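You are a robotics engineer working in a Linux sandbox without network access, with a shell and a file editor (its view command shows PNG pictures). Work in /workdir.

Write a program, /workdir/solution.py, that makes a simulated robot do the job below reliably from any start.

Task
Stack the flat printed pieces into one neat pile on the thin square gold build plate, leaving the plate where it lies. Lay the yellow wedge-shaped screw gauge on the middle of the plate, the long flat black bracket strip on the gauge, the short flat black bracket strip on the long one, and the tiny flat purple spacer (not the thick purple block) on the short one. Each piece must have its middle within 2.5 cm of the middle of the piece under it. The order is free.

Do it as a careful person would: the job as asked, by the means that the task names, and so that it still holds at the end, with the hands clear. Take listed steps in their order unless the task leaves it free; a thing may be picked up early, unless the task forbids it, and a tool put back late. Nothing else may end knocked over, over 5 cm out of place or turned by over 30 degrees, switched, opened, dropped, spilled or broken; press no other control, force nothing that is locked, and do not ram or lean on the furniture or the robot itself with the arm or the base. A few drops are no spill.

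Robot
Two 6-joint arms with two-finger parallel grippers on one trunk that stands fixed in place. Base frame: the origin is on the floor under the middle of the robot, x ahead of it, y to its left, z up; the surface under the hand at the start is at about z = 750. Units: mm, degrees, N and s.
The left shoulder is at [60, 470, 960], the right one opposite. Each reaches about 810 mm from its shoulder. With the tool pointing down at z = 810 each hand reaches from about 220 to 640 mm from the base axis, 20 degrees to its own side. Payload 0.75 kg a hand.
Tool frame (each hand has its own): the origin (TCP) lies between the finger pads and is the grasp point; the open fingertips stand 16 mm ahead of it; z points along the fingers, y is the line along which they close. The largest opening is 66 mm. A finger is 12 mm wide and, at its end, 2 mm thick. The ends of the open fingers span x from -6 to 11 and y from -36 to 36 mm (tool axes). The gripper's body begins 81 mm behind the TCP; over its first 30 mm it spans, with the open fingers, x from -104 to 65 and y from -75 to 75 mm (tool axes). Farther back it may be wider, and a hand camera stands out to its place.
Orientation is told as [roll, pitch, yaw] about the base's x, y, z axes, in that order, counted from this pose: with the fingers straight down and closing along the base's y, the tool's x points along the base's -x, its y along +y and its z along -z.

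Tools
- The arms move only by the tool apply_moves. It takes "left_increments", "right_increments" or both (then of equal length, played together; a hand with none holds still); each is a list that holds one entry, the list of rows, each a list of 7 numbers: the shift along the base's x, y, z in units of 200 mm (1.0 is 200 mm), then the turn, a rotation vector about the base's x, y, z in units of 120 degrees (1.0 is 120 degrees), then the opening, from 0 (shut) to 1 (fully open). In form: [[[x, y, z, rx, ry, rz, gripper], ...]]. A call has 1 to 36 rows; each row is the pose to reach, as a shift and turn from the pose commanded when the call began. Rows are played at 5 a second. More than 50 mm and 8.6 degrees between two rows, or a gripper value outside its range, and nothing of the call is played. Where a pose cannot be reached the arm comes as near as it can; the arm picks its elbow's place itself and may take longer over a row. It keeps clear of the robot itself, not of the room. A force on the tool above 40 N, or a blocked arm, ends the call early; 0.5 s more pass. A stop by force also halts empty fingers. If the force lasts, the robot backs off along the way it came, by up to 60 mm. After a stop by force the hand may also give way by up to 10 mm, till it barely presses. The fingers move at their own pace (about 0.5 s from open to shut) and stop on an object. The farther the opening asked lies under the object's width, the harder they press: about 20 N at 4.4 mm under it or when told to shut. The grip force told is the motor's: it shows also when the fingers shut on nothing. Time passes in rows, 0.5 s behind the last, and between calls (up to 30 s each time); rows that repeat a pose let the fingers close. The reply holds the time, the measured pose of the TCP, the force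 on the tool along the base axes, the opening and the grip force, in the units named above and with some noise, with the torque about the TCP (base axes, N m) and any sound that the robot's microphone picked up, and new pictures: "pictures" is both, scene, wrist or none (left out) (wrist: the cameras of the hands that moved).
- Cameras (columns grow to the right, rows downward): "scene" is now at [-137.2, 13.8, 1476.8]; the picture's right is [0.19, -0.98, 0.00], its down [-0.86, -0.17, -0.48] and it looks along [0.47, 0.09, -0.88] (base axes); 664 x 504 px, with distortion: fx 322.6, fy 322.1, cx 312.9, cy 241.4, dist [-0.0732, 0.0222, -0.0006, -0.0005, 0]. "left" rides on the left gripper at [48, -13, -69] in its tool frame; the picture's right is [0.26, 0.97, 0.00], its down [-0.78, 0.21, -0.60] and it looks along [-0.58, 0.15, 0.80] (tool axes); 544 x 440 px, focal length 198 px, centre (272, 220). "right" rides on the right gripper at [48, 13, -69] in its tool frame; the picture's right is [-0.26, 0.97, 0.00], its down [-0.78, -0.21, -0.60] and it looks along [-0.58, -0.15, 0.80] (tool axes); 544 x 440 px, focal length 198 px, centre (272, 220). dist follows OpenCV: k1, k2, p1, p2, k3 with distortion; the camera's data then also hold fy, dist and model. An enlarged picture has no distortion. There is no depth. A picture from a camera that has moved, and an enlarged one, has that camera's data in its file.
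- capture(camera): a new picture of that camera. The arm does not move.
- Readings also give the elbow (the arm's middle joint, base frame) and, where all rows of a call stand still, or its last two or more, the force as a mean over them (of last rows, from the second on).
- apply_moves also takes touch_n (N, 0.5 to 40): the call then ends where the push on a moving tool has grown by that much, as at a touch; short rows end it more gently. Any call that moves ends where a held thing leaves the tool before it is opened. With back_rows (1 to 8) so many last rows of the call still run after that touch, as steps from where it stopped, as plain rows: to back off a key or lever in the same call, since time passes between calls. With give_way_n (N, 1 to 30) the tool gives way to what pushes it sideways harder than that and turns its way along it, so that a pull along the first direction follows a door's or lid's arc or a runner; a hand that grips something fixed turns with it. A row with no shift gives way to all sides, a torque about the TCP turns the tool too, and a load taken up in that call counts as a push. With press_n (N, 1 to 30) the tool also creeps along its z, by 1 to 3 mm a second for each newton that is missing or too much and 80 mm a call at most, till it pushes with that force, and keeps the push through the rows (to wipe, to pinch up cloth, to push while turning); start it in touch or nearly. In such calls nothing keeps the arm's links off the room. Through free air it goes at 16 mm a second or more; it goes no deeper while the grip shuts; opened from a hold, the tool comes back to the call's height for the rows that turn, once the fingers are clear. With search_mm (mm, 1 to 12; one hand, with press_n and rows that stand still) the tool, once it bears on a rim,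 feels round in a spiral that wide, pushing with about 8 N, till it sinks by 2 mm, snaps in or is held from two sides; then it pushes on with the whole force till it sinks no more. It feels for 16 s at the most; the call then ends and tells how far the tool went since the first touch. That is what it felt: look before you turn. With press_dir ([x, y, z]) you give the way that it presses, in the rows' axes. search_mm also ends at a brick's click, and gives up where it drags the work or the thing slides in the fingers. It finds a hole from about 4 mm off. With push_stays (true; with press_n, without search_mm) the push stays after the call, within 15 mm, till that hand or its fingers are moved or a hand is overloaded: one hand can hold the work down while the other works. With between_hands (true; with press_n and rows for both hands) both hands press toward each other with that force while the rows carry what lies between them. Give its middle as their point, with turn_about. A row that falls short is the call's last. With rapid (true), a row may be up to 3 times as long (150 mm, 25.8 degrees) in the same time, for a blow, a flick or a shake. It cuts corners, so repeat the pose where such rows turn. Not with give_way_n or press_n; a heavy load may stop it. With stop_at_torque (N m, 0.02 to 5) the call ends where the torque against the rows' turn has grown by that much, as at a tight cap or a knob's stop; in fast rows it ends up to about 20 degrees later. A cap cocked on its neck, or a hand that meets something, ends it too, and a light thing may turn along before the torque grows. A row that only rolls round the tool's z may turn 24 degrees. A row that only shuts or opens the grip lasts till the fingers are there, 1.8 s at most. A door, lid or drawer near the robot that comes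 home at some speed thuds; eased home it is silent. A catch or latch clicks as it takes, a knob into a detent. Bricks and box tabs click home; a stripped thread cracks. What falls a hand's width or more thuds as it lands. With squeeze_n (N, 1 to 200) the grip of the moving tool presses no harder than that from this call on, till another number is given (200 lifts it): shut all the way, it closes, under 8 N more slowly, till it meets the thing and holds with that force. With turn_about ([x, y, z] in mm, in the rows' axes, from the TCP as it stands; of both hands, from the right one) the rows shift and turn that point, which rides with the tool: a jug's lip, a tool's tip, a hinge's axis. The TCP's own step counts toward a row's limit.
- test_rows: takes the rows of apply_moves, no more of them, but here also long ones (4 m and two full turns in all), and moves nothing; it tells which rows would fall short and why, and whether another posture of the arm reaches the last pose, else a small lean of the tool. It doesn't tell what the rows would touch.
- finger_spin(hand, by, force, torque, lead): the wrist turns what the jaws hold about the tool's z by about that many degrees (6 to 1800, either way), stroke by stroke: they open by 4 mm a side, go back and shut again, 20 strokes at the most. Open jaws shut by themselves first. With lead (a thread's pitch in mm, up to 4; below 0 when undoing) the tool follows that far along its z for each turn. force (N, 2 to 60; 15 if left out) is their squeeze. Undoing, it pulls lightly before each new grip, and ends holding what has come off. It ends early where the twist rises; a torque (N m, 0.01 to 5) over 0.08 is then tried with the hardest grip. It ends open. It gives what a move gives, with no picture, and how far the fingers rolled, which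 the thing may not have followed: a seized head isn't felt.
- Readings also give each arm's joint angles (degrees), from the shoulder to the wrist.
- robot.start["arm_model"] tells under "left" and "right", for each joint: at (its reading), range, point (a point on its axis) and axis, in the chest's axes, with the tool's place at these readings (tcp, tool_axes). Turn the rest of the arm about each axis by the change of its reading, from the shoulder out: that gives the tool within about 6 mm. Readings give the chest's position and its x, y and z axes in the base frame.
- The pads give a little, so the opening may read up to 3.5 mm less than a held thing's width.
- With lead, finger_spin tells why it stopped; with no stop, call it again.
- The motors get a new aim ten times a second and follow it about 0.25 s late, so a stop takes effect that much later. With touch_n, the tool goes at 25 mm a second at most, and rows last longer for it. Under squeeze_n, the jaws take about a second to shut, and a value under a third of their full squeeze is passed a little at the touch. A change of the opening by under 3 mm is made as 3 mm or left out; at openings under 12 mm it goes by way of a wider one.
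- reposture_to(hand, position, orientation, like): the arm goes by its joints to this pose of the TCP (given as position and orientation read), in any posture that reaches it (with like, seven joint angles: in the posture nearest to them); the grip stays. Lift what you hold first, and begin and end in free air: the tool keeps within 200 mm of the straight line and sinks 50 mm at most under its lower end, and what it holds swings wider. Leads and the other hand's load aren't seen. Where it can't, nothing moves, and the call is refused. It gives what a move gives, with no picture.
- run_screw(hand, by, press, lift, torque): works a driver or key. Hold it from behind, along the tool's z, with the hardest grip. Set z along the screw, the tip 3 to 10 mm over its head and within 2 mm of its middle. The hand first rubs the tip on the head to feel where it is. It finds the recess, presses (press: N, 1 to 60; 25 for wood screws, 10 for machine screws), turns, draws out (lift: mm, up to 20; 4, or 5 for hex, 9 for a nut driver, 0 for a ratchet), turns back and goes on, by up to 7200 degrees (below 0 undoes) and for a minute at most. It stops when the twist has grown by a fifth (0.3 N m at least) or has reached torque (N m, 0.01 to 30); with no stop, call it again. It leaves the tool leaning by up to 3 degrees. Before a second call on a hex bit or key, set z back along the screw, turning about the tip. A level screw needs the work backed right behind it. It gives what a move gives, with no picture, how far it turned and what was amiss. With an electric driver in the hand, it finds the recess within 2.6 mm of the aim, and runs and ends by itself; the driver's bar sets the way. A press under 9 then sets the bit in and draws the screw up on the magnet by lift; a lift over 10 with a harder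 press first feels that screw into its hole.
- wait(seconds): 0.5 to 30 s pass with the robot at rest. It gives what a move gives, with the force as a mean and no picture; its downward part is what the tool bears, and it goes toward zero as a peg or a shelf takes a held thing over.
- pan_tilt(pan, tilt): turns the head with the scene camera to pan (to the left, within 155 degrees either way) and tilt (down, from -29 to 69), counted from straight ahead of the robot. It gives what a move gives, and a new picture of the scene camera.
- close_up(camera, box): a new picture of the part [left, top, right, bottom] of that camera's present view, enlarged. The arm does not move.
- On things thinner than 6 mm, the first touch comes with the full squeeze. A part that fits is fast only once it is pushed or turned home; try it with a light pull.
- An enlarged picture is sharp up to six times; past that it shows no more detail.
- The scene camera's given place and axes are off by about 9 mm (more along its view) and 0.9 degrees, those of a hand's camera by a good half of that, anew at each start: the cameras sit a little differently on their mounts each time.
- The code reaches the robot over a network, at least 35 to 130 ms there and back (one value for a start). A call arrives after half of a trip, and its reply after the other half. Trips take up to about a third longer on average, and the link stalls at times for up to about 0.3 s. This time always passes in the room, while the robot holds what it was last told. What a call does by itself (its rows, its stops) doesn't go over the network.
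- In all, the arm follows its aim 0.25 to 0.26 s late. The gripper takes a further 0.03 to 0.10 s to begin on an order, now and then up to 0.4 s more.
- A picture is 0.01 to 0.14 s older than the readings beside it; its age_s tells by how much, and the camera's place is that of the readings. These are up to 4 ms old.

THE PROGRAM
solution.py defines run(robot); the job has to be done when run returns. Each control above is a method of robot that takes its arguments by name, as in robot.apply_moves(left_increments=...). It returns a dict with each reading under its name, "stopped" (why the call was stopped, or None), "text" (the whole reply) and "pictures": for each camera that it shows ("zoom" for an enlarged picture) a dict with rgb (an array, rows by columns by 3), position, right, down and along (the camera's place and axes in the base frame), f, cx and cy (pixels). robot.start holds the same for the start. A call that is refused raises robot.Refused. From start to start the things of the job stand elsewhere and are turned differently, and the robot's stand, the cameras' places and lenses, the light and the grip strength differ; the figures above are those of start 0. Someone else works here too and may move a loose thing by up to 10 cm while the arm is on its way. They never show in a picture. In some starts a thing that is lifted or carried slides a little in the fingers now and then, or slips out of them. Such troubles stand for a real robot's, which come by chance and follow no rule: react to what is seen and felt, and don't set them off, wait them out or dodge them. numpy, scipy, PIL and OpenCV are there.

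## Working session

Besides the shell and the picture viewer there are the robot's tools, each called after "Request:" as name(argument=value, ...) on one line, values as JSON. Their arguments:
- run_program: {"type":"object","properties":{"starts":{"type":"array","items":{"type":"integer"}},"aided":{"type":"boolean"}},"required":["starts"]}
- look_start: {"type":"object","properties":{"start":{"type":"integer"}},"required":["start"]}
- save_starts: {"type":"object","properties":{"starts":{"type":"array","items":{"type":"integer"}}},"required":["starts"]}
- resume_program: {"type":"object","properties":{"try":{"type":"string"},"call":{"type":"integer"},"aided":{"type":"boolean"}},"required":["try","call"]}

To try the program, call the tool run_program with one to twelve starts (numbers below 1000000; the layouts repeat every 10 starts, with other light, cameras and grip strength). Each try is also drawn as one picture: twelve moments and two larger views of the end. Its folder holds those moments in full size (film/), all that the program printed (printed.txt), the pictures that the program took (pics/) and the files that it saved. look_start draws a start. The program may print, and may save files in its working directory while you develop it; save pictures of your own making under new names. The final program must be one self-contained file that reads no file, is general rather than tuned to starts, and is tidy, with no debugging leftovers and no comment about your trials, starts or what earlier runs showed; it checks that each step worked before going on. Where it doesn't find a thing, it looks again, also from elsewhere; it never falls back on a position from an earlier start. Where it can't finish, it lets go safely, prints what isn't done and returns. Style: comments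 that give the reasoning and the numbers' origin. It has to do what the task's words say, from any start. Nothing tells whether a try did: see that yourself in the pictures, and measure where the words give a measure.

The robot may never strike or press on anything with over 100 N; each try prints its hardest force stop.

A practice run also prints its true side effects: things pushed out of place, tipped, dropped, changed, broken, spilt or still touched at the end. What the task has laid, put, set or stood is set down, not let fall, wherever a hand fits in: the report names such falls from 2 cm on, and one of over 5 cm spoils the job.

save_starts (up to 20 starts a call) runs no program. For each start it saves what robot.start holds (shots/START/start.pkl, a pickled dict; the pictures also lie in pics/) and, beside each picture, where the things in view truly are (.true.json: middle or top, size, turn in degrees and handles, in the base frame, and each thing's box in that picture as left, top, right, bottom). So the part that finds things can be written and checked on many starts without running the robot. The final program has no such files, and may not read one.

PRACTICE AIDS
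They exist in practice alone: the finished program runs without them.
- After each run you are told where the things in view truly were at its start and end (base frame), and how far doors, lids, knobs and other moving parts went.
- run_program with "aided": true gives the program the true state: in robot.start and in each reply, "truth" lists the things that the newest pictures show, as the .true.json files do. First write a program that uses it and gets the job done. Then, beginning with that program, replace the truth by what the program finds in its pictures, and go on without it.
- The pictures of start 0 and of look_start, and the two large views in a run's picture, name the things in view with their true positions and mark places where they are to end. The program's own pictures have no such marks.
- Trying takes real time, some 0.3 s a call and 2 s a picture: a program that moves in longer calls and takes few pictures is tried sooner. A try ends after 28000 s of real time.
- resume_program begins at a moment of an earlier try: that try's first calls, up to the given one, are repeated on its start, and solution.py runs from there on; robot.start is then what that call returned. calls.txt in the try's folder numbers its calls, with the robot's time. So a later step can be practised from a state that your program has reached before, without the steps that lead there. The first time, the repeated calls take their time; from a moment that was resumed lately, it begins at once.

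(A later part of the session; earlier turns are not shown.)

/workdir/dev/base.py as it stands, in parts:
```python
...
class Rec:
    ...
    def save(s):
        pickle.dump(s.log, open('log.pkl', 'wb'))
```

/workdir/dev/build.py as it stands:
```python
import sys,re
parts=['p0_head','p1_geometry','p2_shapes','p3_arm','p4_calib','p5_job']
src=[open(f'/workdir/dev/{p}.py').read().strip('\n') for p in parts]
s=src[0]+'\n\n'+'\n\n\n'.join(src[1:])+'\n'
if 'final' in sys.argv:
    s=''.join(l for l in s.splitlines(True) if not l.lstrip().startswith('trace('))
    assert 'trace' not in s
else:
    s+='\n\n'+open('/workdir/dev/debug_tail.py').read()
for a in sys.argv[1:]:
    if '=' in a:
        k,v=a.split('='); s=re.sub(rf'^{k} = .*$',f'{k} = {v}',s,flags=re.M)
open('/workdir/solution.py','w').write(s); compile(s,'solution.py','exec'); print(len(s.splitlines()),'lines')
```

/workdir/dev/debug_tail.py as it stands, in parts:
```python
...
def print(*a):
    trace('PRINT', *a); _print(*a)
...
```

Request:
run_program(starts=[100,101,102,103,104,105,106,107,108,109], aided=false)

```text
start 100: the program ran to its end; ended at 302 s after 233 calls; force stops 0; side effects: none; picture: runs/024_start100/film.png
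truly, at the start (base frame, mm): screw gauge middle [270.0, 208.0, 751.0], turned -90.0 degrees; gold build plate middle [323.0, -11.0, 751.0], turned 148.0 degrees; long flat bracket middle [283.0, -177.0, 751.0], turned 0.0 degrees; short flat bracket middle [390.0, 284.0, 751.0], turned 0.0 degrees; purple spacer middle [260.0, -290.0, 753.0], turned -50.0 degrees; kitchen scale tare button middle [511.0, -208.0, 769.0], slid to -0.0 (shut 0.0, open 2.0); sanding block middle [520.0, 170.0, 765.0], turned -86.0 degrees; kitchen scale middle [595.0, -150.0, 759.0], turned -88.0 degrees; sponge middle [520.0, 20.0, 766.0]; pliers middle [487.0, -372.0, 758.0], turned -86.0 degrees; press handle middle [621.0, -370.0, 954.0], slid to -0.0 (shut 0.0, open 58.0); brass brush middle [547.0, 320.0, 756.0], turned -5.0 degrees; iron's lead middle [669.0, -326.0, 972.0]; lid middle [750.0, -130.0, 913.0], turned -90.0 degrees; short hex key middle [663.0, 218.0, 751.0], turned -102.0 degrees; printed cup middle [690.0, -10.0, 785.0], turned -90.0 degrees
truly, at the end (base frame, mm): screw gauge middle [329.0, -11.0, 753.0], turned -41.0 degrees; gold build plate middle [323.0, -11.0, 751.0], turned 148.0 degrees; long flat bracket middle [322.0, -15.0, 755.0], turned -32.0 degrees; short flat bracket middle [321.0, -11.0, 758.0], turned -30.0 degrees; purple spacer middle [320.0, -11.0, 763.0], turned -30.0 degrees; pliers middle [487.0, -372.0, 758.0], turned -86.0 degrees; press handle middle [621.0, -370.0, 954.0], slid to -0.0 (shut 0.0, open 58.0); printed block middle [550.0, -510.0, 760.0], turned -90.0 degrees; brass brush middle [547.0, 320.0, 756.0], turned -5.0 degrees; kitchen scale tare button middle [511.0, -208.0, 769.0], slid to -0.0 (shut 0.0, open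 2.0); glue stick middle [495.0, -640.0, 798.0], turned -90.0 degrees; iron's lead middle [669.0, -326.0, 972.0]; printed block middle [550.0, -590.0, 760.0], turned -90.0 degrees; sanding block middle [520.0, 170.0, 765.0], turned -86.0 degrees; insert press switch middle [672.0, -411.0, 792.0], turned to -12.0 degrees (shut -12.0, open 12.0); failed print middle [640.0, -512.0, 756.0], turned -115.0 degrees
truly, parts that move: kitchen scale tare button slides from 0 (shut) to 2 (open) mm: -0 at the start, -0 to -0 on the way, -0 at the end; press handle slides from 0 (shut) to 58 (open) mm: -0 at the start, -0 to -0 on the way, -0 at the end; insert press switch turns from -12 (shut) to 12 (open) degrees: -12 at the start, -12 to -12 on the way, -12 at the end
The pile is complete.

start 101: the program ran to its end; ended at 324 s after 254 calls; force stops 0; side effects: none; picture: runs/024_start101/film.png
truly, at the start (base frame, mm): screw gauge middle [362.0, 145.0, 751.0], turned -90.0 degrees; gold build plate middle [321.0, -62.0, 751.0], turned 88.0 degrees; long flat bracket middle [402.0, -170.0, 751.0], turned 0.0 degrees; short flat bracket middle [420.0, 136.0, 751.0], turned 0.0 degrees; purple spacer middle [357.0, -315.0, 753.0], turned -158.0 degrees; kitchen scale tare button middle [511.0, -308.0, 769.0], slid to -0.0 (shut 0.0, open 2.0); kitchen scale middle [595.0, -250.0, 759.0], turned -88.0 degrees; sponge middle [520.0, -80.0, 766.0]; sanding block middle [520.0, 70.0, 765.0], turned -86.0 degrees; pliers middle [487.0, -472.0, 758.0], turned -86.0 degrees; press handle middle [621.0, -470.0, 954.0], slid to -0.0 (shut 0.0, open 58.0); iron's lead middle [669.0, -426.0, 972.0]; brass brush middle [547.0, 220.0, 756.0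], turned -5.0 degrees; lid middle [750.0, -230.0, 913.0], turned -90.0 degrees; printed cup middle [690.0, -110.0, 785.0], turned -90.0 degrees; alcohol bottle middle [750.0, -230.0, 834.0], turned -90.0 degrees
truly, at the end (base frame, mm): screw gauge middle [327.0, -64.0, 753.0], turned -79.0 degrees; gold build plate middle [321.0, -62.0, 751.0], turned 88.0 degrees; long flat bracket middle [320.0, -64.0, 755.0], turned 110.0 degrees; short flat bracket middle [323.0, -67.0, 758.0], turned -69.0 degrees; purple spacer middle [323.0, -70.0, 763.0], turned -69.0 degrees; pliers middle [487.0, -472.0, 758.0], turned -86.0 degrees; kitchen scale tare button middle [511.0, -308.0, 769.0], slid to -0.0 (shut 0.0, open 2.0); press handle middle [621.0, -470.0, 954.0], slid to -0.0 (shut 0.0, open 58.0); iron's lead middle [669.0, -426.0, 972.0]; brass brush middle [547.0, 220.0, 756.0], turned -5.0 degrees; printed block middle [550.0, -610.0, 760.0], turned -90.0 degrees; kitchen scale middle [595.0, -250.0, 759.0], turned -88.0 degrees; glue stick middle [495.0, -740.0, 798.0], turned -90.0 degrees; insert press switch middle [671.0, -511.0, 792.0], turned to -12.0 degrees (shut -12.0, open 12.0); printed block middle [550.0, -690.0, 760.0], turned -90.0 degrees
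truly, parts that move: kitchen scale tare button slides from 0 (shut) to 2 (open) mm: -0 at the start, -0 to -0 on the way, -0 at the end; press handle slides from 0 (shut) to 58 (open) mm: -0 at the start, -0 to -0 on the way, -0 at the end; large brass insert slides from 0 (shut) to 6 (open) mm: 0 at the start, 0 to 0 on the way, 0 at the end; insert press switch turns from -12 (shut) to 12 (open) degrees: -12 at the start, -12 to -12 on the way, -12 at the end
The pile is complete.

start 102: the program ran to its end; ended at 431 s after 334 calls; force stops 1, the hardest at 40 N; side effects: none; picture: runs/024_start102/film.png
truly, at the start (base frame, mm): screw gauge middle [378.0, 237.0, 751.0], turned -90.0 degrees; gold build plate middle [314.0, -55.0, 751.0], turned -103.0 degrees; long flat bracket middle [336.0, -177.0, 751.0], turned 0.0 degrees; short flat bracket middle [363.0, 76.0, 751.0], turned 0.0 degrees; purple spacer middle [409.0, -318.0, 753.0], turned -144.0 degrees; kitchen scale tare button middle [511.0, -258.0, 769.0], slid to -0.0 (shut 0.0, open 2.0); sanding block middle [520.0, 120.0, 765.0], turned -86.0 degrees; sponge middle [520.0, -30.0, 766.0]; kitchen scale middle [595.0, -200.0, 759.0], turned -88.0 degrees; brass brush middle [547.0, 270.0, 756.0], turned -5.0 degrees; filament end middle [609.0, 194.0, 752.0], turned -96.0 degrees; pliers middle [487.0, -422.0, 758.0], turned -86.0 degrees; short hex key middle [663.0, 168.0, 751.0], turned -102.0 degrees; printed cup middle [690.0, -60.0, 785.0], turned -90.0 degrees; lab beaker middle [670.0, 40.0, 797.0], turned -90.0 degrees; lid middle [750.0, -180.0, 913.0], turned -90.0 degrees
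truly, at the end (base frame, mm): screw gauge middle [317.0, -57.0, 753.0], turned 160.0 degrees; gold build plate middle [314.0, -54.0, 751.0], turned -103.0 degrees; long flat bracket middle [321.0, -50.0, 755.0], turned -11.0 degrees; short flat bracket middle [319.0, -48.0, 758.0], turned -13.0 degrees; purple spacer middle [318.0, -48.0, 763.0], turned 169.0 degrees; pliers middle [487.0, -422.0, 758.0], turned -86.0 degrees; press handle middle [621.0, -420.0, 954.0], slid to -0.0 (shut 0.0, open 58.0); kitchen scale tare button middle [511.0, -258.0, 769.0], slid to -0.0 (shut 0.0, open 2.0); iron's lead middle [669.0, -376.0, 972.0]; brass brush middle [547.0, 270.0, 756.0], turned -5.0 degrees; printed block middle [550.0, -560.0, 760.0], turned -90.0 degrees; glue stick middle [495.0, -690.0, 798.0], turned -90.0 degrees; printed block middle [550.0, -640.0, 760.0], turned -90.0 degrees; sanding block middle [520.0, 120.0, 765.0], turned -86.0 degrees; kitchen scale middle [595.0, -200.0, 759.0], turned -88.0 degrees; insert press switch middle [671.0, -461.0, 792.0], turned to -12.0 degrees (shut -12.0, open 12.0)
truly, parts that move: kitchen scale tare button slides from 0 (shut) to 2 (open) mm: -0 at the start, -0 to -0 on the way, -0 at the end; press handle slides from 0 (shut) to 58 (open) mm: -0 at the start, -0 to -0 on the way, -0 at the end; insert press switch turns from -12 (shut) to 12 (open) degrees: -12 at the start, -12 to -12 on the way, -12 at the end
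Taking a new look: the screw gauge is not seen where it was.
Taking a new look: the left arm was stopped: stopped in row 1 (left hand): the force on the tool passed its limit at 40 N (the readings are from after the stop); the commanded pose is now the measured one.
Taking a new look: the left arm was stopped: stopped in row 5 (left hand): the held thing left the tool; the commanded pose is now the measured one.
The pile is complete.

start 103: the program ran to its end; ended at 347 s after 249 calls; force stops 0; side effects: none; picture: runs/024_start103/film.png
truly, at the start (base frame, mm): screw gauge middle [283.0, 203.0, 751.0], turned -90.0 degrees; gold build plate middle [296.0, -8.0, 751.0], turned 76.0 degrees; long flat bracket middle [387.0, -284.0, 751.0], turned 0.0 degrees; short flat bracket middle [403.0, 194.0, 751.0], turned 0.0 degrees; purple spacer middle [315.0, -231.0, 753.0], turned -173.0 degrees; kitchen scale tare button middle [511.0, -208.0, 769.0], slid to -0.0 (shut 0.0, open 2.0); kitchen scale middle [595.0, -150.0, 759.0], turned -88.0 degrees; pliers middle [487.0, -372.0, 758.0], turned -86.0 degrees; sponge middle [520.0, 20.0, 766.0]; press handle middle [621.0, -370.0, 954.0], slid to -0.0 (shut 0.0, open 58.0); iron's lead middle [669.0, -326.0, 972.0]; sanding block middle [520.0, 170.0, 765.0], turned -86.0 degrees; lid middle [750.0, -130.0, 913.0], turned -90.0 degrees; brass brush middle [547.0, 320.0, 756.0], turned -5.0 degrees; printed cup middle [690.0, -10.0, 785.0], turned -90.0 degrees; alcohol bottle middle [750.0, -130.0, 834.0], turned -90.0 degrees
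truly, at the end (base frame, mm): screw gauge middle [297.0, 0.0, 753.0], turned -23.0 degrees; gold build plate middle [296.0, -8.0, 751.0], turned 76.0 degrees; long flat bracket middle [295.0, -8.0, 755.0], turned -14.0 degrees; short flat bracket middle [298.0, -6.0, 758.0], turned -14.0 degrees; purple spacer middle [295.0, -6.0, 763.0], turned 165.0 degrees; pliers middle [487.0, -372.0, 758.0], turned -86.0 degrees; press handle middle [621.0, -370.0, 954.0], slid to -0.0 (shut 0.0, open 58.0); brass brush middle [547.0, 320.0, 756.0], turned -5.0 degrees; printed block middle [550.0, -510.0, 760.0], turned -90.0 degrees; kitchen scale tare button middle [511.0, -208.0, 769.0], slid to -0.0 (shut 0.0, open 2.0); iron's lead middle [669.0, -326.0, 972.0]; sanding block middle [520.0, 170.0, 765.0], turned -86.0 degrees; printed block middle [550.0, -590.0, 760.0], turned -90.0 degrees; insert press switch middle [672.0, -411.0, 792.0], turned to -12.0 degrees (shut -12.0, open 12.0); failed print middle [640.0, -512.0, 756.0], turned -115.0 degrees
truly, parts that move: kitchen scale tare button slides from 0 (shut) to 2 (open) mm: -0 at the start, -0 to -0 on the way, -0 at the end; press handle slides from 0 (shut) to 58 (open) mm: -0 at the start, -0 to -0 on the way, -0 at the end; insert press switch turns from -12 (shut) to 12 (open) degrees: -12 at the start, -12 to -12 on the way, -12 at the end
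Taking a new look: the long flat bracket is not seen where it was.
The pile is complete.

start 104: the program ran to its end; ended at 318 s after 242 calls; force stops 0; side effects: none; picture: runs/024_start104/film.png
truly, at the start (base frame, mm): screw gauge middle [373.0, 157.0, 751.0], turned -90.0 degrees; gold build plate middle [294.0, -44.0, 751.0], turned 160.0 degrees; long flat bracket middle [365.0, -259.0, 751.0], turned 0.0 degrees; short flat bracket middle [421.0, 197.0, 751.0], turned 0.0 degrees; purple spacer middle [286.0, -207.0, 753.0], turned 53.0 degrees; kitchen scale tare button middle [511.0, -208.0, 769.0], slid to -0.0 (shut 0.0, open 2.0); sanding block middle [520.0, 170.0, 765.0], turned -86.0 degrees; sponge middle [520.0, 20.0, 766.0]; kitchen scale middle [595.0, -150.0, 759.0], turned -88.0 degrees; press handle middle [621.0, -370.0, 954.0], slid to -0.0 (shut 0.0, open 58.0); pliers middle [487.0, -372.0, 758.0], turned -86.0 degrees; iron's lead middle [669.0, -326.0, 972.0]; brass brush middle [547.0, 320.0, 756.0], turned -5.0 degrees; lab beaker middle [670.0, 90.0, 797.0], turned -90.0 degrees; lid middle [750.0, -130.0, 913.0], turned -90.0 degrees; short hex key middle [663.0, 218.0, 751.0], turned -102.0 degrees
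truly, at the end (base frame, mm): screw gauge middle [299.0, -40.0, 753.0], turned -30.0 degrees; gold build plate middle [295.0, -45.0, 751.0], turned 160.0 degrees; long flat bracket middle [290.0, -42.0, 755.0], turned -21.0 degrees; short flat bracket middle [290.0, -41.0, 758.0], turned -19.0 degrees; purple spacer middle [288.0, -43.0, 763.0], turned -20.0 degrees; pliers middle [487.0, -372.0, 758.0], turned -86.0 degrees; press handle middle [621.0, -370.0, 954.0], slid to -0.0 (shut 0.0, open 58.0); printed block middle [550.0, -510.0, 760.0], turned -90.0 degrees; brass brush middle [547.0, 320.0, 756.0], turned -5.0 degrees; kitchen scale tare button middle [511.0, -208.0, 769.0], slid to -0.0 (shut 0.0, open 2.0); glue stick middle [495.0, -640.0, 798.0], turned -90.0 degrees; iron's lead middle [669.0, -326.0, 972.0]; sanding block middle [520.0, 170.0, 765.0], turned -86.0 degrees; printed block middle [550.0, -590.0, 760.0], turned -90.0 degrees; insert press switch middle [672.0, -411.0, 792.0], turned to -12.0 degrees (shut -12.0, open 12.0); failed print middle [640.0, -512.0, 756.0], turned -115.0 degrees
truly, parts that move: kitchen scale tare button slides from 0 (shut) to 2 (open) mm: -0 at the start, -0 to -0 on the way, -0 at the end; press handle slides from 0 (shut) to 58 (open) mm: -0 at the start, -0 to -0 on the way, -0 at the end; insert press switch turns from -12 (shut) to 12 (open) degrees: -12 at the start, -12 to -12 on the way, -12 at the end
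Taking a new look: the short flat bracket is not seen where it was.
The pile is complete.

start 105: the program ran to its end; ended at 308 s after 233 calls; force stops 0; side effects: none; picture: runs/024_start105/film.png
truly, at the start (base frame, mm): screw gauge middle [396.0, 195.0, 751.0], turned -90.0 degrees; gold build plate middle [352.0, 0.0, 751.0], turned -87.0 degrees; long flat bracket middle [326.0, -318.0, 751.0], turned 0.0 degrees; short flat bracket middle [398.0, 125.0, 751.0], turned 0.0 degrees; purple spacer middle [384.0, -156.0, 753.0], turned 1.0 degrees; sanding block middle [520.0, 120.0, 765.0], turned -86.0 degrees; kitchen scale tare button middle [511.0, -258.0, 769.0], slid to -0.0 (shut 0.0, open 2.0); sponge middle [520.0, -30.0, 766.0]; brass brush middle [547.0, 270.0, 756.0], turned -5.0 degrees; kitchen scale middle [595.0, -200.0, 759.0], turned -88.0 degrees; pliers middle [487.0, -421.0, 758.0], turned -86.0 degrees; press handle middle [621.0, -420.0, 954.0], slid to -0.0 (shut 0.0, open 58.0); iron's lead middle [669.0, -376.0, 972.0]; short hex key middle [663.0, 168.0, 751.0], turned -102.0 degrees; lab beaker middle [670.0, 40.0, 797.0], turned -90.0 degrees; printed cup middle [690.0, -60.0, 785.0], turned -90.0 degrees
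truly, at the end (base frame, mm): screw gauge middle [359.0, 7.0, 753.0], turned -4.0 degrees; gold build plate middle [352.0, 0.0, 751.0], turned -87.0 degrees; long flat bracket middle [361.0, -2.0, 755.0], turned 5.0 degrees; short flat bracket middle [360.0, -2.0, 758.0], turned 5.0 degrees; purple spacer middle [361.0, -2.0, 763.0], turned 4.0 degrees; pliers middle [487.0, -421.0, 758.0], turned -86.0 degrees; press handle middle [621.0, -420.0, 954.0], slid to -0.0 (shut 0.0, open 58.0); kitchen scale tare button middle [511.0, -258.0, 769.0], slid to -0.0 (shut 0.0, open 2.0); iron's lead middle [669.0, -376.0, 972.0]; brass brush middle [547.0, 270.0, 756.0], turned -5.0 degrees; printed block middle [550.0, -560.0, 760.0], turned -90.0 degrees; glue stick middle [495.0, -690.0, 798.0], turned -90.0 degrees; printed block middle [550.0, -640.0, 760.0], turned -90.0 degrees; sanding block middle [520.0, 120.0, 765.0], turned -86.0 degrees; kitchen scale middle [595.0, -200.0, 759.0], turned -88.0 degrees; insert press switch middle [672.0, -461.0, 792.0], turned to -12.0 degrees (shut -12.0, open 12.0)
truly, parts that move: kitchen scale tare button slides from 0 (shut) to 2 (open) mm: -0 at the start, -0 to -0 on the way, -0 at the end; press handle slides from 0 (shut) to 58 (open) mm: -0 at the start, -0 to -0 on the way, -0 at the end; insert press switch turns from -12 (shut) to 12 (open) degrees: -12 at the start, -12 to -12 on the way, -12 at the end
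The pile is complete.

start 106: the program ran to its end; ended at 358 s after 273 calls; force stops 0; side effects: none; picture: runs/024_start106/film.png
truly, at the start (base frame, mm): screw gauge middle [273.0, 230.0, 751.0], turned -90.0 degrees; gold build plate middle [329.0, -41.0, 751.0], turned 173.0 degrees; long flat bracket middle [347.0, -189.0, 751.0], turned 0.0 degrees; short flat bracket middle [424.0, 204.0, 751.0], turned 0.0 degrees; purple spacer middle [235.0, -204.0, 753.0], turned -90.0 degrees; kitchen scale tare button middle [511.0, -258.0, 769.0], slid to -0.0 (shut 0.0, open 2.0); sponge middle [520.0, -30.0, 766.0]; kitchen scale middle [595.0, -200.0, 759.0], turned -88.0 degrees; sanding block middle [520.0, 120.0, 765.0], turned -86.0 degrees; brass brush middle [547.0, 270.0, 756.0], turned -5.0 degrees; filament end middle [609.0, 194.0, 752.0], turned -96.0 degrees; pliers middle [487.0, -422.0, 758.0], turned -86.0 degrees; press handle middle [621.0, -420.0, 954.0], slid to -0.0 (shut 0.0, open 58.0); iron's lead middle [669.0, -376.0, 972.0]; printed cup middle [690.0, -60.0, 785.0], turned -90.0 degrees; lid middle [750.0, -180.0, 913.0], turned -90.0 degrees
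truly, at the end (base frame, mm): screw gauge middle [339.0, -46.0, 753.0], turned -86.0 degrees; gold build plate middle [330.0, -41.0, 751.0], turned 173.0 degrees; long flat bracket middle [332.0, -47.0, 755.0], turned 104.0 degrees; short flat bracket middle [331.0, -45.0, 758.0], turned -76.0 degrees; purple spacer middle [332.0, -47.0, 763.0], turned -76.0 degrees; pliers middle [487.0, -422.0, 758.0], turned -86.0 degrees; press handle middle [621.0, -420.0, 954.0], slid to -0.0 (shut 0.0, open 58.0); kitchen scale tare button middle [511.0, -258.0, 769.0], slid to -0.0 (shut 0.0, open 2.0); iron's lead middle [669.0, -376.0, 972.0]; brass brush middle [547.0, 270.0, 756.0], turned -5.0 degrees; printed block middle [550.0, -560.0, 760.0], turned -90.0 degrees; glue stick middle [495.0, -690.0, 798.0], turned -90.0 degrees; printed block middle [550.0, -640.0, 760.0], turned -90.0 degrees; sanding block middle [520.0, 120.0, 765.0], turned -86.0 degrees; kitchen scale middle [595.0, -200.0, 759.0], turned -88.0 degrees; insert press switch middle [671.0, -461.0, 792.0], turned to -12.0 degrees (shut -12.0, open 12.0)
truly, parts that move: kitchen scale tare button slides from 0 (shut) to 2 (open) mm: -0 at the start, -0 to -0 on the way, -0 at the end; press handle slides from 0 (shut) to 58 (open) mm: -0 at the start, -0 to -0 on the way, -0 at the end; insert press switch turns from -12 (shut) to 12 (open) degrees: -12 at the start, -12 to -12 on the way, -12 at the end
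Taking a new look: the long flat bracket is not seen where it was.
The pile is complete.

start 107: the program ran to its end; ended at 305 s after 241 calls; force stops 0; side effects: none; picture: runs/024_start107/film.png
truly, at the start (base frame, mm): screw gauge middle [314.0, 186.0, 751.0], turned -90.0 degrees; gold build plate middle [329.0, -20.0, 751.0], turned -20.0 degrees; long flat bracket middle [338.0, -286.0, 751.0], turned 0.0 degrees; short flat bracket middle [311.0, 129.0, 751.0], turned 0.0 degrees; purple spacer middle [396.0, -245.0, 753.0], turned -159.0 degrees; sanding block middle [520.0, 120.0, 765.0], turned -86.0 degrees; kitchen scale tare button middle [511.0, -258.0, 769.0], slid to -0.0 (shut 0.0, open 2.0); sponge middle [520.0, -30.0, 766.0]; brass brush middle [547.0, 270.0, 756.0], turned -5.0 degrees; filament end middle [609.0, 194.0, 752.0], turned -96.0 degrees; kitchen scale middle [595.0, -200.0, 759.0], turned -88.0 degrees; lab beaker middle [670.0, 40.0, 797.0], turned -90.0 degrees; short hex key middle [663.0, 168.0, 751.0], turned -102.0 degrees; pliers middle [487.0, -422.0, 758.0], turned -86.0 degrees; press handle middle [621.0, -420.0, 954.0], slid to -0.0 (shut 0.0, open 58.0); iron's lead middle [669.0, -376.0, 972.0]
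truly, at the end (base frame, mm): screw gauge middle [334.0, -11.0, 753.0], turned -29.0 degrees; gold build plate middle [329.0, -20.0, 751.0], turned -20.0 degrees; long flat bracket middle [332.0, -18.0, 755.0], turned -21.0 degrees; short flat bracket middle [335.0, -20.0, 758.0], turned -22.0 degrees; purple spacer middle [335.0, -20.0, 763.0], turned 158.0 degrees; pliers middle [487.0, -422.0, 758.0], turned -86.0 degrees; press handle middle [621.0, -420.0, 954.0], slid to -0.0 (shut 0.0, open 58.0); kitchen scale tare button middle [511.0, -258.0, 769.0], slid to -0.0 (shut 0.0, open 2.0); iron's lead middle [669.0, -376.0, 972.0]; brass brush middle [547.0, 270.0, 756.0], turned -5.0 degrees; printed block middle [550.0, -560.0, 760.0], turned -90.0 degrees; glue stick middle [495.0, -690.0, 798.0], turned -90.0 degrees; printed block middle [550.0, -640.0, 760.0], turned -90.0 degrees; sanding block middle [520.0, 120.0, 765.0], turned -86.0 degrees; kitchen scale middle [595.0, -200.0, 759.0], turned -88.0 degrees; insert press switch middle [671.0, -461.0, 792.0], turned to -12.0 degrees (shut -12.0, open 12.0)
truly, parts that move: kitchen scale tare button slides from 0 (shut) to 2 (open) mm: -0 at the start, -0 to -0 on the way, -0 at the end; press handle slides from 0 (shut) to 58 (open) mm: -0 at the start, -0 to -0 on the way, -0 at the end; insert press switch turns from -12 (shut) to 12 (open) degrees: -12 at the start, -12 to -12 on the way, -12 at the end
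The pile is complete.

start 108: the program ran to its end; ended at 320 s after 246 calls; force stops 0; side effects: none; picture: runs/024_start108/film.png
truly, at the start (base frame, mm): screw gauge middle [323.0, 152.0, 751.0], turned -90.0 degrees; gold build plate middle [462.0, -28.0, 751.0], turned -87.0 degrees; long flat bracket middle [500.0, -154.0, 751.0], turned 0.0 degrees; short flat bracket middle [538.0, 224.0, 751.0], turned 0.0 degrees; purple spacer middle [347.0, -344.0, 753.0], turned 152.0 degrees; sanding block middle [620.0, 120.0, 765.0], turned -86.0 degrees; kitchen scale tare button middle [611.0, -258.0, 769.0], slid to -0.0 (shut 0.0, open 2.0); sponge middle [620.0, -30.0, 766.0]; brass brush middle [647.0, 270.0, 756.0], turned -5.0 degrees; kitchen scale middle [695.0, -200.0, 759.0], turned -88.0 degrees; pliers middle [587.0, -422.0, 758.0], turned -86.0 degrees; filament end middle [709.0, 194.0, 752.0], turned -96.0 degrees; press handle middle [721.0, -420.0, 954.0], slid to -0.0 (shut 0.0, open 58.0); short hex key middle [763.0, 168.0, 751.0], turned -102.0 degrees; lab beaker middle [770.0, 40.0, 797.0], turned -90.0 degrees; iron's lead middle [769.0, -377.0, 972.0]
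truly, at the end (base frame, mm): screw gauge middle [466.0, -33.0, 753.0], turned 155.0 degrees; gold build plate middle [462.0, -28.0, 751.0], turned -87.0 degrees; long flat bracket middle [468.0, -25.0, 755.0], turned -16.0 degrees; short flat bracket middle [466.0, -24.0, 758.0], turned -16.0 degrees; purple spacer middle [464.0, -24.0, 763.0], turned 166.0 degrees; pliers middle [587.0, -422.0, 758.0], turned -86.0 degrees; kitchen scale tare button middle [611.0, -258.0, 769.0], slid to -0.0 (shut 0.0, open 2.0); press handle middle [721.0, -420.0, 954.0], slid to -0.0 (shut 0.0, open 58.0)
truly, parts that move: kitchen scale tare button slides from 0 (shut) to 2 (open) mm: -0 at the start, -0 to -0 on the way, -0 at the end; press handle slides from 0 (shut) to 58 (open) mm: -0 at the start, -0 to -0 on the way, -0 at the end; top grey drawer unit drawer slides from 0 (shut) to 455 (open) mm: 0 at the start, 0 to 0 on the way, 0 at the end; insert press switch turns from -12 (shut) to 12 (open) degrees: -12 at the start, -12 to -12 on the way, -12 at the end
The pile is complete.

start 109: the program ran to its end; ended at 313 s after 244 calls; force stops 0; side effects: none; picture: runs/024_start109/film.png
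truly, at the start (base frame, mm): screw gauge middle [361.0, 233.0, 751.0], turned -90.0 degrees; gold build plate middle [387.0, 8.0, 751.0], turned 178.0 degrees; long flat bracket middle [443.0, -108.0, 751.0], turned 0.0 degrees; short flat bracket middle [447.0, 231.0, 751.0], turned 0.0 degrees; purple spacer middle [321.0, -248.0, 753.0], turned -7.0 degrees; kitchen scale tare button middle [611.0, -158.0, 769.0], slid to -0.0 (shut 0.0, open 2.0); sanding block middle [620.0, 220.0, 765.0], turned -86.0 degrees; sponge middle [620.0, 70.0, 766.0]; pliers middle [587.0, -322.0, 758.0], turned -86.0 degrees; kitchen scale middle [695.0, -100.0, 759.0], turned -88.0 degrees; brass brush middle [647.0, 370.0, 756.0], turned -5.0 degrees; press handle middle [721.0, -320.0, 954.0], slid to -0.0 (shut 0.0, open 58.0)
truly, at the end (base frame, mm): screw gauge middle [390.0, 8.0, 753.0], turned -10.0 degrees; gold build plate middle [388.0, 6.0, 751.0], turned 179.0 degrees; long flat bracket middle [386.0, 3.0, 755.0], turned 0.0 degrees; short flat bracket middle [381.0, 5.0, 758.0], turned 1.0 degrees; purple spacer middle [382.0, 7.0, 763.0], turned 2.0 degrees; pliers middle [587.0, -322.0, 758.0], turned -86.0 degrees; filament end middle [599.0, -495.0, 752.0], turned -82.0 degrees; glue stick middle [595.0, -590.0, 798.0], turned -90.0 degrees; large brass insert middle [650.0, -460.0, 772.0], slid to 0.0 (shut 0.0, open 6.0); printed block middle [650.0, -460.0, 760.0], turned -90.0 degrees; press handle middle [721.0, -320.0, 954.0], slid to -0.0 (shut 0.0, open 58.0); brass brush middle [647.0, 370.0, 756.0], turned -5.0 degrees; sanding block middle [620.0, 220.0, 765.0], turned -86.0 degrees; printed block middle [650.0, -540.0, 760.0], turned -90.0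 degrees
truly, parts that move: kitchen scale tare button slides from 0 (shut) to 2 (open) mm: -0 at the start, -0 to -0 on the way, -0 at the end; press handle slides from 0 (shut) to 58 (open) mm: -0 at the start, -0 to -0 on the way, -0 at the end; top grey drawer unit drawer slides from 0 (shut) to 455 (open) mm: 0 at the start, 0 to 0 on the way, 0 at the end; insert press switch turns from -12 (shut) to 12 (open) degrees: -12 at the start, -12 to -12 on the way, -12 at the end; large brass insert slides from 0 (shut) to 6 (open) mm: 0 at the start, 0 to 0 on the way, 0 at the end
The pile is complete.
```

```bash
cd /workdir && python3 - <<'EOF'
import numpy as np
R={100:[(323,-11),(323,-11),(329,-11),(322,-15),(321,-11),(320,-11)],
101:[(321,-62),(321,-62),(327,-64),(320,-64),(323,-67),(323,-70)],
102:[(314,-55),(314,-54),(317,-57),(321,-50),(319,-48),(318,-48)],
103:[(296,-8),(296,-8),(297,0),(295,-8),(298,-6),(295,-6)],
104:[(294,-44),(295,-45),(299,-40),(290,-42),(290,-41),(288,-43)],
105:[(352,0),(352,0),(359,7),(361,-2),(360,-2),(361,-2)],
106:[(329,-41),(330,-41),(339,-46),(332,-47),(331,-45),(332,-47)],
107:[(329,-20),(329,-20),(334,-11),(332,-18),(335,-20),(335,-20)],
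108:[(462,-28),(462,-28),(466,-33),(468,-25),(466,-24),(464,-24)],
109:[(387,8),(388,6),(390,8),(386,3),(381,5),(382,7)]}
print('start plate-shift gauge long short spacer')
for k,v in R.items(): print(k,np.round(np.linalg.norm(np.diff(np.array(v,float),axis=0),axis=1),1))
EOF
ls runs/024_start102; cat runs/024_start102/printed.txt; head -5 runs/024_start102/calls.txt | cut -c1-300; grep -n -i "stop" runs/024_start102/calls.txt | cut -c1-300
```

```text
start plate-shift gauge long short spacer
100 [0.  6.  8.1 4.1 1. ]
101 [0.  6.3 7.  4.2 3. ]
102 [1.  4.2 8.1 2.8 1. ]
103 [0.  8.1 8.2 3.6 3. ]
104 [1.4 6.4 9.2 1.  2.8]
105 [0.  9.9 9.2 1.  1. ]
106 [ 1.  10.3  7.1  2.2  2.2]
107 [ 0.  10.3  7.3  3.6  0. ]
108 [0.  6.4 8.2 2.2 2. ]
109 [2.2 2.8 6.4 5.4 2.2]
calls.txt
film
film.png
pics
printed.txt
solution.py
Taking a new look: the screw gauge is not seen where it was.
Taking a new look: the left arm was stopped: stopped in row 1 (left hand): the force on the tool passed its limit at 40 N (the readings are from after the stop); the commanded pose is now the measured one.
Taking a new look: the left arm was stopped: stopped in row 5 (left hand): the held thing left the tool; the commanded pose is now the measured one.
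The pile is complete.
1 3.0 s apply_moves
2 3.9 s reposture_to
3 7.2 s apply_moves
4 8.0 s reposture_to
5 9.2 s pan_tilt
```

View /workdir/runs/024_start102/film.png

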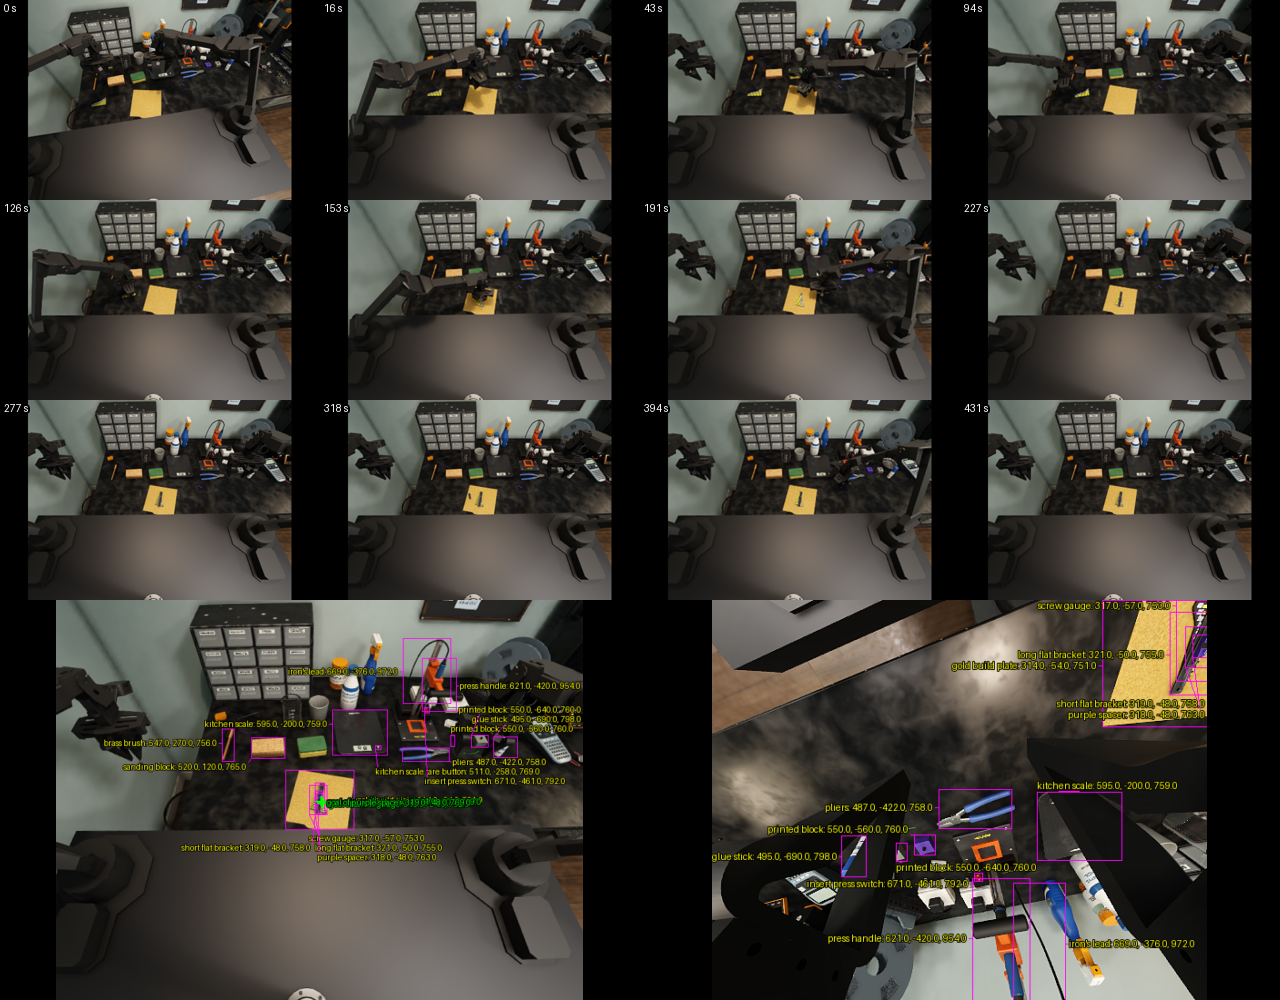

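```bash
cd /workdir && awk '$2>220 && $2<330' runs/024_start102/calls.txt | awk '{printf "%s:%s:%s  ", $1,$2,$4} END{print ""}'; ls runs/024_start102/pics | grep png | tr '\n' ' '; ls runs/024_start102/film; cat dev/debug_tail.py; grep -n "trace(" dev/p*.py | cut -c1-220
```

```text
145:221.4:apply_moves  146:221.5:close_up  147:223.4:apply_moves  148:227.3:apply_moves  149:228.1:reposture_to  150:231.9:apply_moves  151:232.0:close_up  152:233.3:apply_moves  153:233.4:close_up  154:234.8:apply_moves  155:235.8:apply_moves  156:236.8:apply_moves  157:237.8:apply_moves  158:238.8:apply_moves  159:239.8:apply_moves  160:240.7:apply_moves  161:241.7:apply_moves  162:242.7:apply_moves  163:243.7:apply_moves  164:244.7:apply_moves  165:245.7:apply_moves  166:246.6:apply_moves  167:247.5:apply_moves  168:248.5:apply_moves  169:249.5:apply_moves  170:250.7:apply_moves  171:251.9:apply_moves  172:253.1:apply_moves  173:254.0:apply_moves  174:255.0:apply_moves  175:256.0:apply_moves  176:257.0:apply_moves  177:258.0:apply_moves  178:259.0:apply_moves  179:260.0:apply_moves  180:260.9:apply_moves  181:261.9:apply_moves  182:262.9:apply_moves  183:263.9:apply_moves  184:264.7:apply_moves  185:265.5:apply_moves  186:267.1:apply_moves  187:268.6:apply_moves  188:270.0:apply_moves  189:271.0:apply_moves  190:274.8:apply_moves  191:275.6:reposture_to  192:276.7:pan_tilt  193:276.8:close_up  194:276.9:close_up  195:277.0:close_up  196:277.1:close_up  197:277.1:close_up  198:277.2:close_up  199:282.8:apply_moves  200:282.9:close_up  201:284.4:apply_moves  202:284.5:close_up  203:285.7:apply_moves  204:286.9:apply_moves  205:287.9:apply_moves  206:288.9:apply_moves  207:289.9:apply_moves  208:290.9:apply_moves  209:291.8:apply_moves  210:292.8:apply_moves  211:293.8:apply_moves  212:294.8:apply_moves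  213:295.8:apply_moves  214:296.8:apply_moves  215:297.7:apply_moves  216:298.7:apply_moves  217:300.3:apply_moves  218:301.1:apply_moves  219:301.9:apply_moves  220:302.7:apply_moves  221:303.6:apply_moves  222:304.4:apply_moves  223:305.9:apply_moves  224:307.9:apply_moves  225:309.5:apply_moves  226:310.7:apply_moves  227:311.8:apply_moves  228:316.2:apply_moves  229:317.1:reposture_to  230:318.1:pan_tilt  231:318.2:close_up  232:318.3:close_up  233:318.4:close_up  234:318.5:close_up  235:318.6:close_up  236:318.7:close_up  
000_left.png 000_right.png 000_scene.png 006_scene.png 007_zoom.png 008_zoom.png 009_zoom.png 010_zoom.png 011_zoom.png 012_zoom.png 016_left.png 018_left.png 019_zoom.png 021_zoom.png 025_left.png 028_left.png 034_right.png 037_right.png 038_zoom.png 040_zoom.png 044_right.png 047_right.png 052_zoom.png 058_scene.png 059_zoom.png 060_zoom.png 061_zoom.png 062_zoom.png 063_zoom.png 064_zoom.png 067_zoom.png 069_zoom.png 092_zoom.png 111_zoom.png 117_zoom.png 119_zoom.png 140_zoom.png 167_zoom.png 173_zoom.png 175_zoom.png 217_scene.png 218_zoom.png 219_zoom.png 220_zoom.png 221_zoom.png 222_zoom.png 223_zoom.png 225_zoom.png 227_zoom.png 257_scene.png 258_zoom.png 259_zoom.png 260_zoom.png 261_zoom.png 262_zoom.png 263_zoom.png 265_zoom.png 267_zoom.png 288_zoom.png 308_zoom.png 311_zoom.png 313_zoom.png 332_zoom.png 355_zoom.png 360_scene.png 361_zoom.png 362_zoom.png 363_zoom.png 364_zoom.png 365_zoom.png 366_zoom.png 00_0s.png
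01_16s.png
02_43s.png
03_94s.png
04_126s.png
05_153s.png
06_191s.png
07_227s.png
08_277s.png
09_318s.png
10_394s.png
11_431s.png
import pickle, time, traceback
np.set_printoptions(suppress=True, linewidth=220, precision=2)
_TRACE = []
_REC = [None]
def trace(*a):
    _TRACE.append(f"[{len(_REC[0].log) - 1 if _REC[0] else 0}] " + " ".join(str(x) for x in a))
class Rec:
    def __init__(s, robot):
        s._r = robot; s.log = [('start', {}, robot.start)]; s.start = robot.start; s.Refused = robot.Refused; s.last = {}
    def __getattr__(s, n):
        f = getattr(s._r, n)
        def call(**kw):
            j = _JOB[0]
            if j: _SNAP[len(s.log) - 1] = dict(arms=[(a.offsets, a.mount, a.command, a.grip, a.lead.copy(), None, a.parked) for a in j.arms], bench_z=j.bench_z, scene_mount=j.scene_mount, calibrated=j.calibrated, order=[t.name for t in j.order], spots={t.name: tuple(p) for t, p in j.spots.items()})
            r = f(**kw); s.log.append((n, kw, r))
            if r.get('stopped'): trace('STOPPED', r['stopped'])
            t = r.get('truth')
            if t:
                for x in (t.get('things', t) if isinstance(t, dict) else t):
                    if x['name'] in [p.name for p in PILE]:
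                        v = (x['centre'], x.get('yaw'), x.get('tilt'), x.get('foot_top_z'))
                        if s.last.get(x['name']) != v: trace('   TRUTH', x['name'], *v)
                        s.last[x['name']] = v
            return r
        return call
RESUME = None
EXPERIMENT = None
_JOB = [None]; _SNAP = {}
_init = Job.__init__
def _job_init(job, robot):
    if RESUME:
        log = pickle.load(open(f'/workdir/runs/{RESUME[0]}/log.pkl', 'rb')); st = pickle.load(open(f'/workdir/runs/{RESUME[0]}/snap.pkl', 'rb'))[RESUME[1]]
        now = robot.start; robot.start = log[0][2]; robot.log[0] = log[0]
    _init(job, robot); _JOB[0] = job
    if RESUME:
        last = [r for n, k, r in log[:RESUME[1] + 1] if 'clock' in r][-1]
        for a, v in zip(job.arms, st['arms']):
            a.offsets, a.mount, a.command, a.grip, a.lead, _, a.parked = v[:7]; a.take_reply(now if 'clock' in now else last)
        job.bench_z, job.scene_mount, job.calibrated = st['bench_z'], st['scene_mount'], st['calibrated']
        names = {t.name: t for t in PILE}; job.order = [names[n] for n in st['order']]; job.spots = {names[n]: Spot(*p) for n, p in st['spots'].items()}
Job.__init__ = _job_init
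_FINDS = []
def _wrap(cls):
    f = cls.sightings
    def find(self, pictures, *a, **kw):
        r = f(self, pictures, *a, **kw)
        rec = _REC[0]
        _FINDS.append(dict(call=len(rec.log) - 1, name=self.name, pics=[(p.data, p.place, p.axes, np.packbits(p.hidden)) for p in pictures], a=a, kw=kw, r=[(tuple(x.spot), x.quality) for x in r], truth=dict(rec.last)))
        return r
    cls.sightings = find
_wrap(Thing); _wrap(Spacer)
_run = run
if EXPERIMENT: exec(open(f'/workdir/dev/{EXPERIMENT}.py').read())
_print = print
def print(*a):
    trace('PRINT', *a); _print(*a)
def run(robot):
    robot = _REC[0] = Rec(robot)
    t0 = time.time()
    try: _run(robot)
    except Exception: trace(traceback.format_exc()); _print(traceback.format_exc()[-600:])
    finally:
        trace('real time', round(time.time() - t0), 'clock', [r['clock'] for n, k, r in robot.log if 'clock' in r][-1])
        open('trace.txt', 'w').write("\n".join(_TRACE) + "\n")
        pickle.dump(robot.log, open('log.pkl', 'wb')); pickle.dump(_SNAP, open('snap.pkl', 'wb')); pickle.dump(_FINDS, open('finds.pkl', 'wb'))
dev/p2_shapes.py:22:    trace('   best', best and (np.round(best.spot, 1), round(best.quality, 2)))
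dev/p3_arm.py:219:        trace('   J', self.side[0], count, 'want', np.round(angles - first_angles, 2), 'got', np.round(self.angles - first_angles, 2), 'trail', np.round(self.angles - (angles + sag + lead), 2))
dev/p3_arm.py:247:                    trace('down', np.round(self.pose()[0] - tips, 1), self.reading('ft_force'))
dev/p3_arm.py:253:            trace('retry descent')
dev/p3_arm.py:273:        trace('ready', np.round(self.pose()[0] - tips, 1), self.reading('ft_force'))
dev/p3_arm.py:278:            trace('touch', self.side, np.round(self.pose()[0] - tips, 1), round(sunk, 2), self.reading('ft_force'), np.round(turn_between(axes, self.pose()[1]), 1))
dev/p3_arm.py:301:            trace('liftoff', round(self.pose()[0][2] - z, 2))
dev/p4_calib.py:64:    trace('mount', np.round(mount, 1), tally.T.tolist())
dev/p4_calib.py:90:        trace('calib', quarter, np.round(found[:10], 1), tally.T.tolist())
dev/p4_calib.py:94:                trace('  ', arm.side, np.round(arm.offsets, 2), np.round(arm.mount, 1))
dev/p5_job.py:196:        trace('again', thing.name, reach, np.round(before, 1), round(self.base_z(thing), 1), '->', spot and np.round(spot, 1))
dev/p5_job.py:214:        trace('anywhere', thing.name, spot and np.round(spot, 1))
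dev/p5_job.py:376:                trace('grip', thing.name, grip.arm.side, np.round(grip.hold.spot, 1), np.round([*grip.hold[1:], grip.lean, *grip.yaws], 1), grip.aside and np.round(grip.aside))
dev/p5_job.py:418:        trace('eased back', np.round(arm.pose()[0] - pose[0], 1), arm.reading('ft_force'))
dev/p5_job.py:420:        trace('shut', arm.reading('gripper_width'), arm.reading('grasp_force'), np.round(arm.pose()[0] - pose[0], 1))
dev/p5_job.py:436:        trace('note hold', grip.arm.reading('gripper_width'), grip.arm.reading('grasp_force'), np.round(grip.arm.pose()[0], 1))
dev/p5_job.py:465:        trace('opened', np.round(arm.pose()[0], 1))
dev/p5_job.py:473:        trace('eased', np.round(arm.pose()[0] - tips, 1), arm.reading('gripper_width'))
```

```bash
cd /workdir/dev && cmp ../solution.py final_v1.py && python3 build.py
```

```text
1635 lines
```

Request:
run_program(starts=[102], aided=true)

```text
start 102: the program ran to its end; ended at 299 s after 228 calls; force stops 0; side effects: none; picture: runs/025_start102/film.png
truly, at the start (base frame, mm): screw gauge middle [378.0, 237.0, 751.0], turned -90.0 degrees; gold build plate middle [314.0, -55.0, 751.0], turned -103.0 degrees; long flat bracket middle [336.0, -177.0, 751.0], turned 0.0 degrees; short flat bracket middle [363.0, 76.0, 751.0], turned 0.0 degrees; purple spacer middle [409.0, -318.0, 753.0], turned -144.0 degrees; kitchen scale tare button middle [511.0, -258.0, 769.0], slid to -0.0 (shut 0.0, open 2.0); sanding block middle [520.0, 120.0, 765.0], turned -86.0 degrees; sponge middle [520.0, -30.0, 766.0]; kitchen scale middle [595.0, -200.0, 759.0], turned -88.0 degrees; brass brush middle [547.0, 270.0, 756.0], turned -5.0 degrees; filament end middle [609.0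, 194.0, 752.0], turned -96.0 degrees; pliers middle [487.0, -422.0, 758.0], turned -86.0 degrees; short hex key middle [663.0, 168.0, 751.0], turned -102.0 degrees; printed cup middle [690.0, -60.0, 785.0], turned -90.0 degrees; lab beaker middle [670.0, 40.0, 797.0], turned -90.0 degrees; lid middle [750.0, -180.0, 913.0], turned -90.0 degrees
truly, at the end (base frame, mm): screw gauge middle [328.0, -48.0, 753.0], turned -28.0 degrees; gold build plate middle [314.0, -55.0, 751.0], turned -103.0 degrees; long flat bracket middle [321.0, -52.0, 755.0], turned -19.0 degrees; short flat bracket middle [320.0, -52.0, 758.0], turned -18.0 degrees; purple spacer middle [319.0, -53.0, 763.0], turned 161.0 degrees; pliers middle [487.0, -422.0, 758.0], turned -86.0 degrees; press handle middle [621.0, -420.0, 954.0], slid to -0.0 (shut 0.0, open 58.0); kitchen scale tare button middle [511.0, -258.0, 769.0], slid to -0.0 (shut 0.0, open 2.0); iron's lead middle [669.0, -376.0, 972.0]; brass brush middle [547.0, 270.0, 756.0], turned -5.0 degrees; printed block middle [550.0, -560.0, 760.0], turned -90.0 degrees; glue stick middle [495.0, -690.0, 798.0], turned -90.0 degrees; printed block middle [550.0, -640.0, 760.0], turned -90.0 degrees; sanding block middle [520.0, 120.0, 765.0], turned -86.0 degrees; kitchen scale middle [595.0, -200.0, 759.0], turned -88.0 degrees; insert press switch middle [671.0, -461.0, 792.0], turned to -12.0 degrees (shut -12.0, open 12.0)
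truly, parts that move: kitchen scale tare button slides from 0 (shut) to 2 (open) mm: -0 at the start, -0 to -0 on the way, -0 at the end; press handle slides from 0 (shut) to 58 (open) mm: -0 at the start, -0 to -0 on the way, -0 at the end; insert press switch turns from -12 (shut) to 12 (open) degrees: -12 at the start, -12 to -12 on the way, -12 at the end
The pile is complete.
```

```bash
cd /workdir && cat > solution.py <<'EOF'
def run(robot):
    s = robot.start
    for k in ("clock", "stopped", "left_position", "left_orientation", "left_ft_force", "left_gripper_width", "left_grasp_force", "left_joint angles"):
        print(k, s.get(k))
    robot.capture(camera="left")
EOF
python3 - <<'EOF'
from PIL import Image
ims=[Image.open(f'/workdir/runs/024_start102/pics/{n}_zoom.png').convert('RGB').resize((544,440)) for n in (173,175,225,227)]
W=Image.new('RGB',(1088,880))
for i,m in enumerate(ims): W.paste(m,((i%2)*544,(i//2)*440))
W.save('/workdir/dev/v102.png')
EOF
```

```text
(no output)
```

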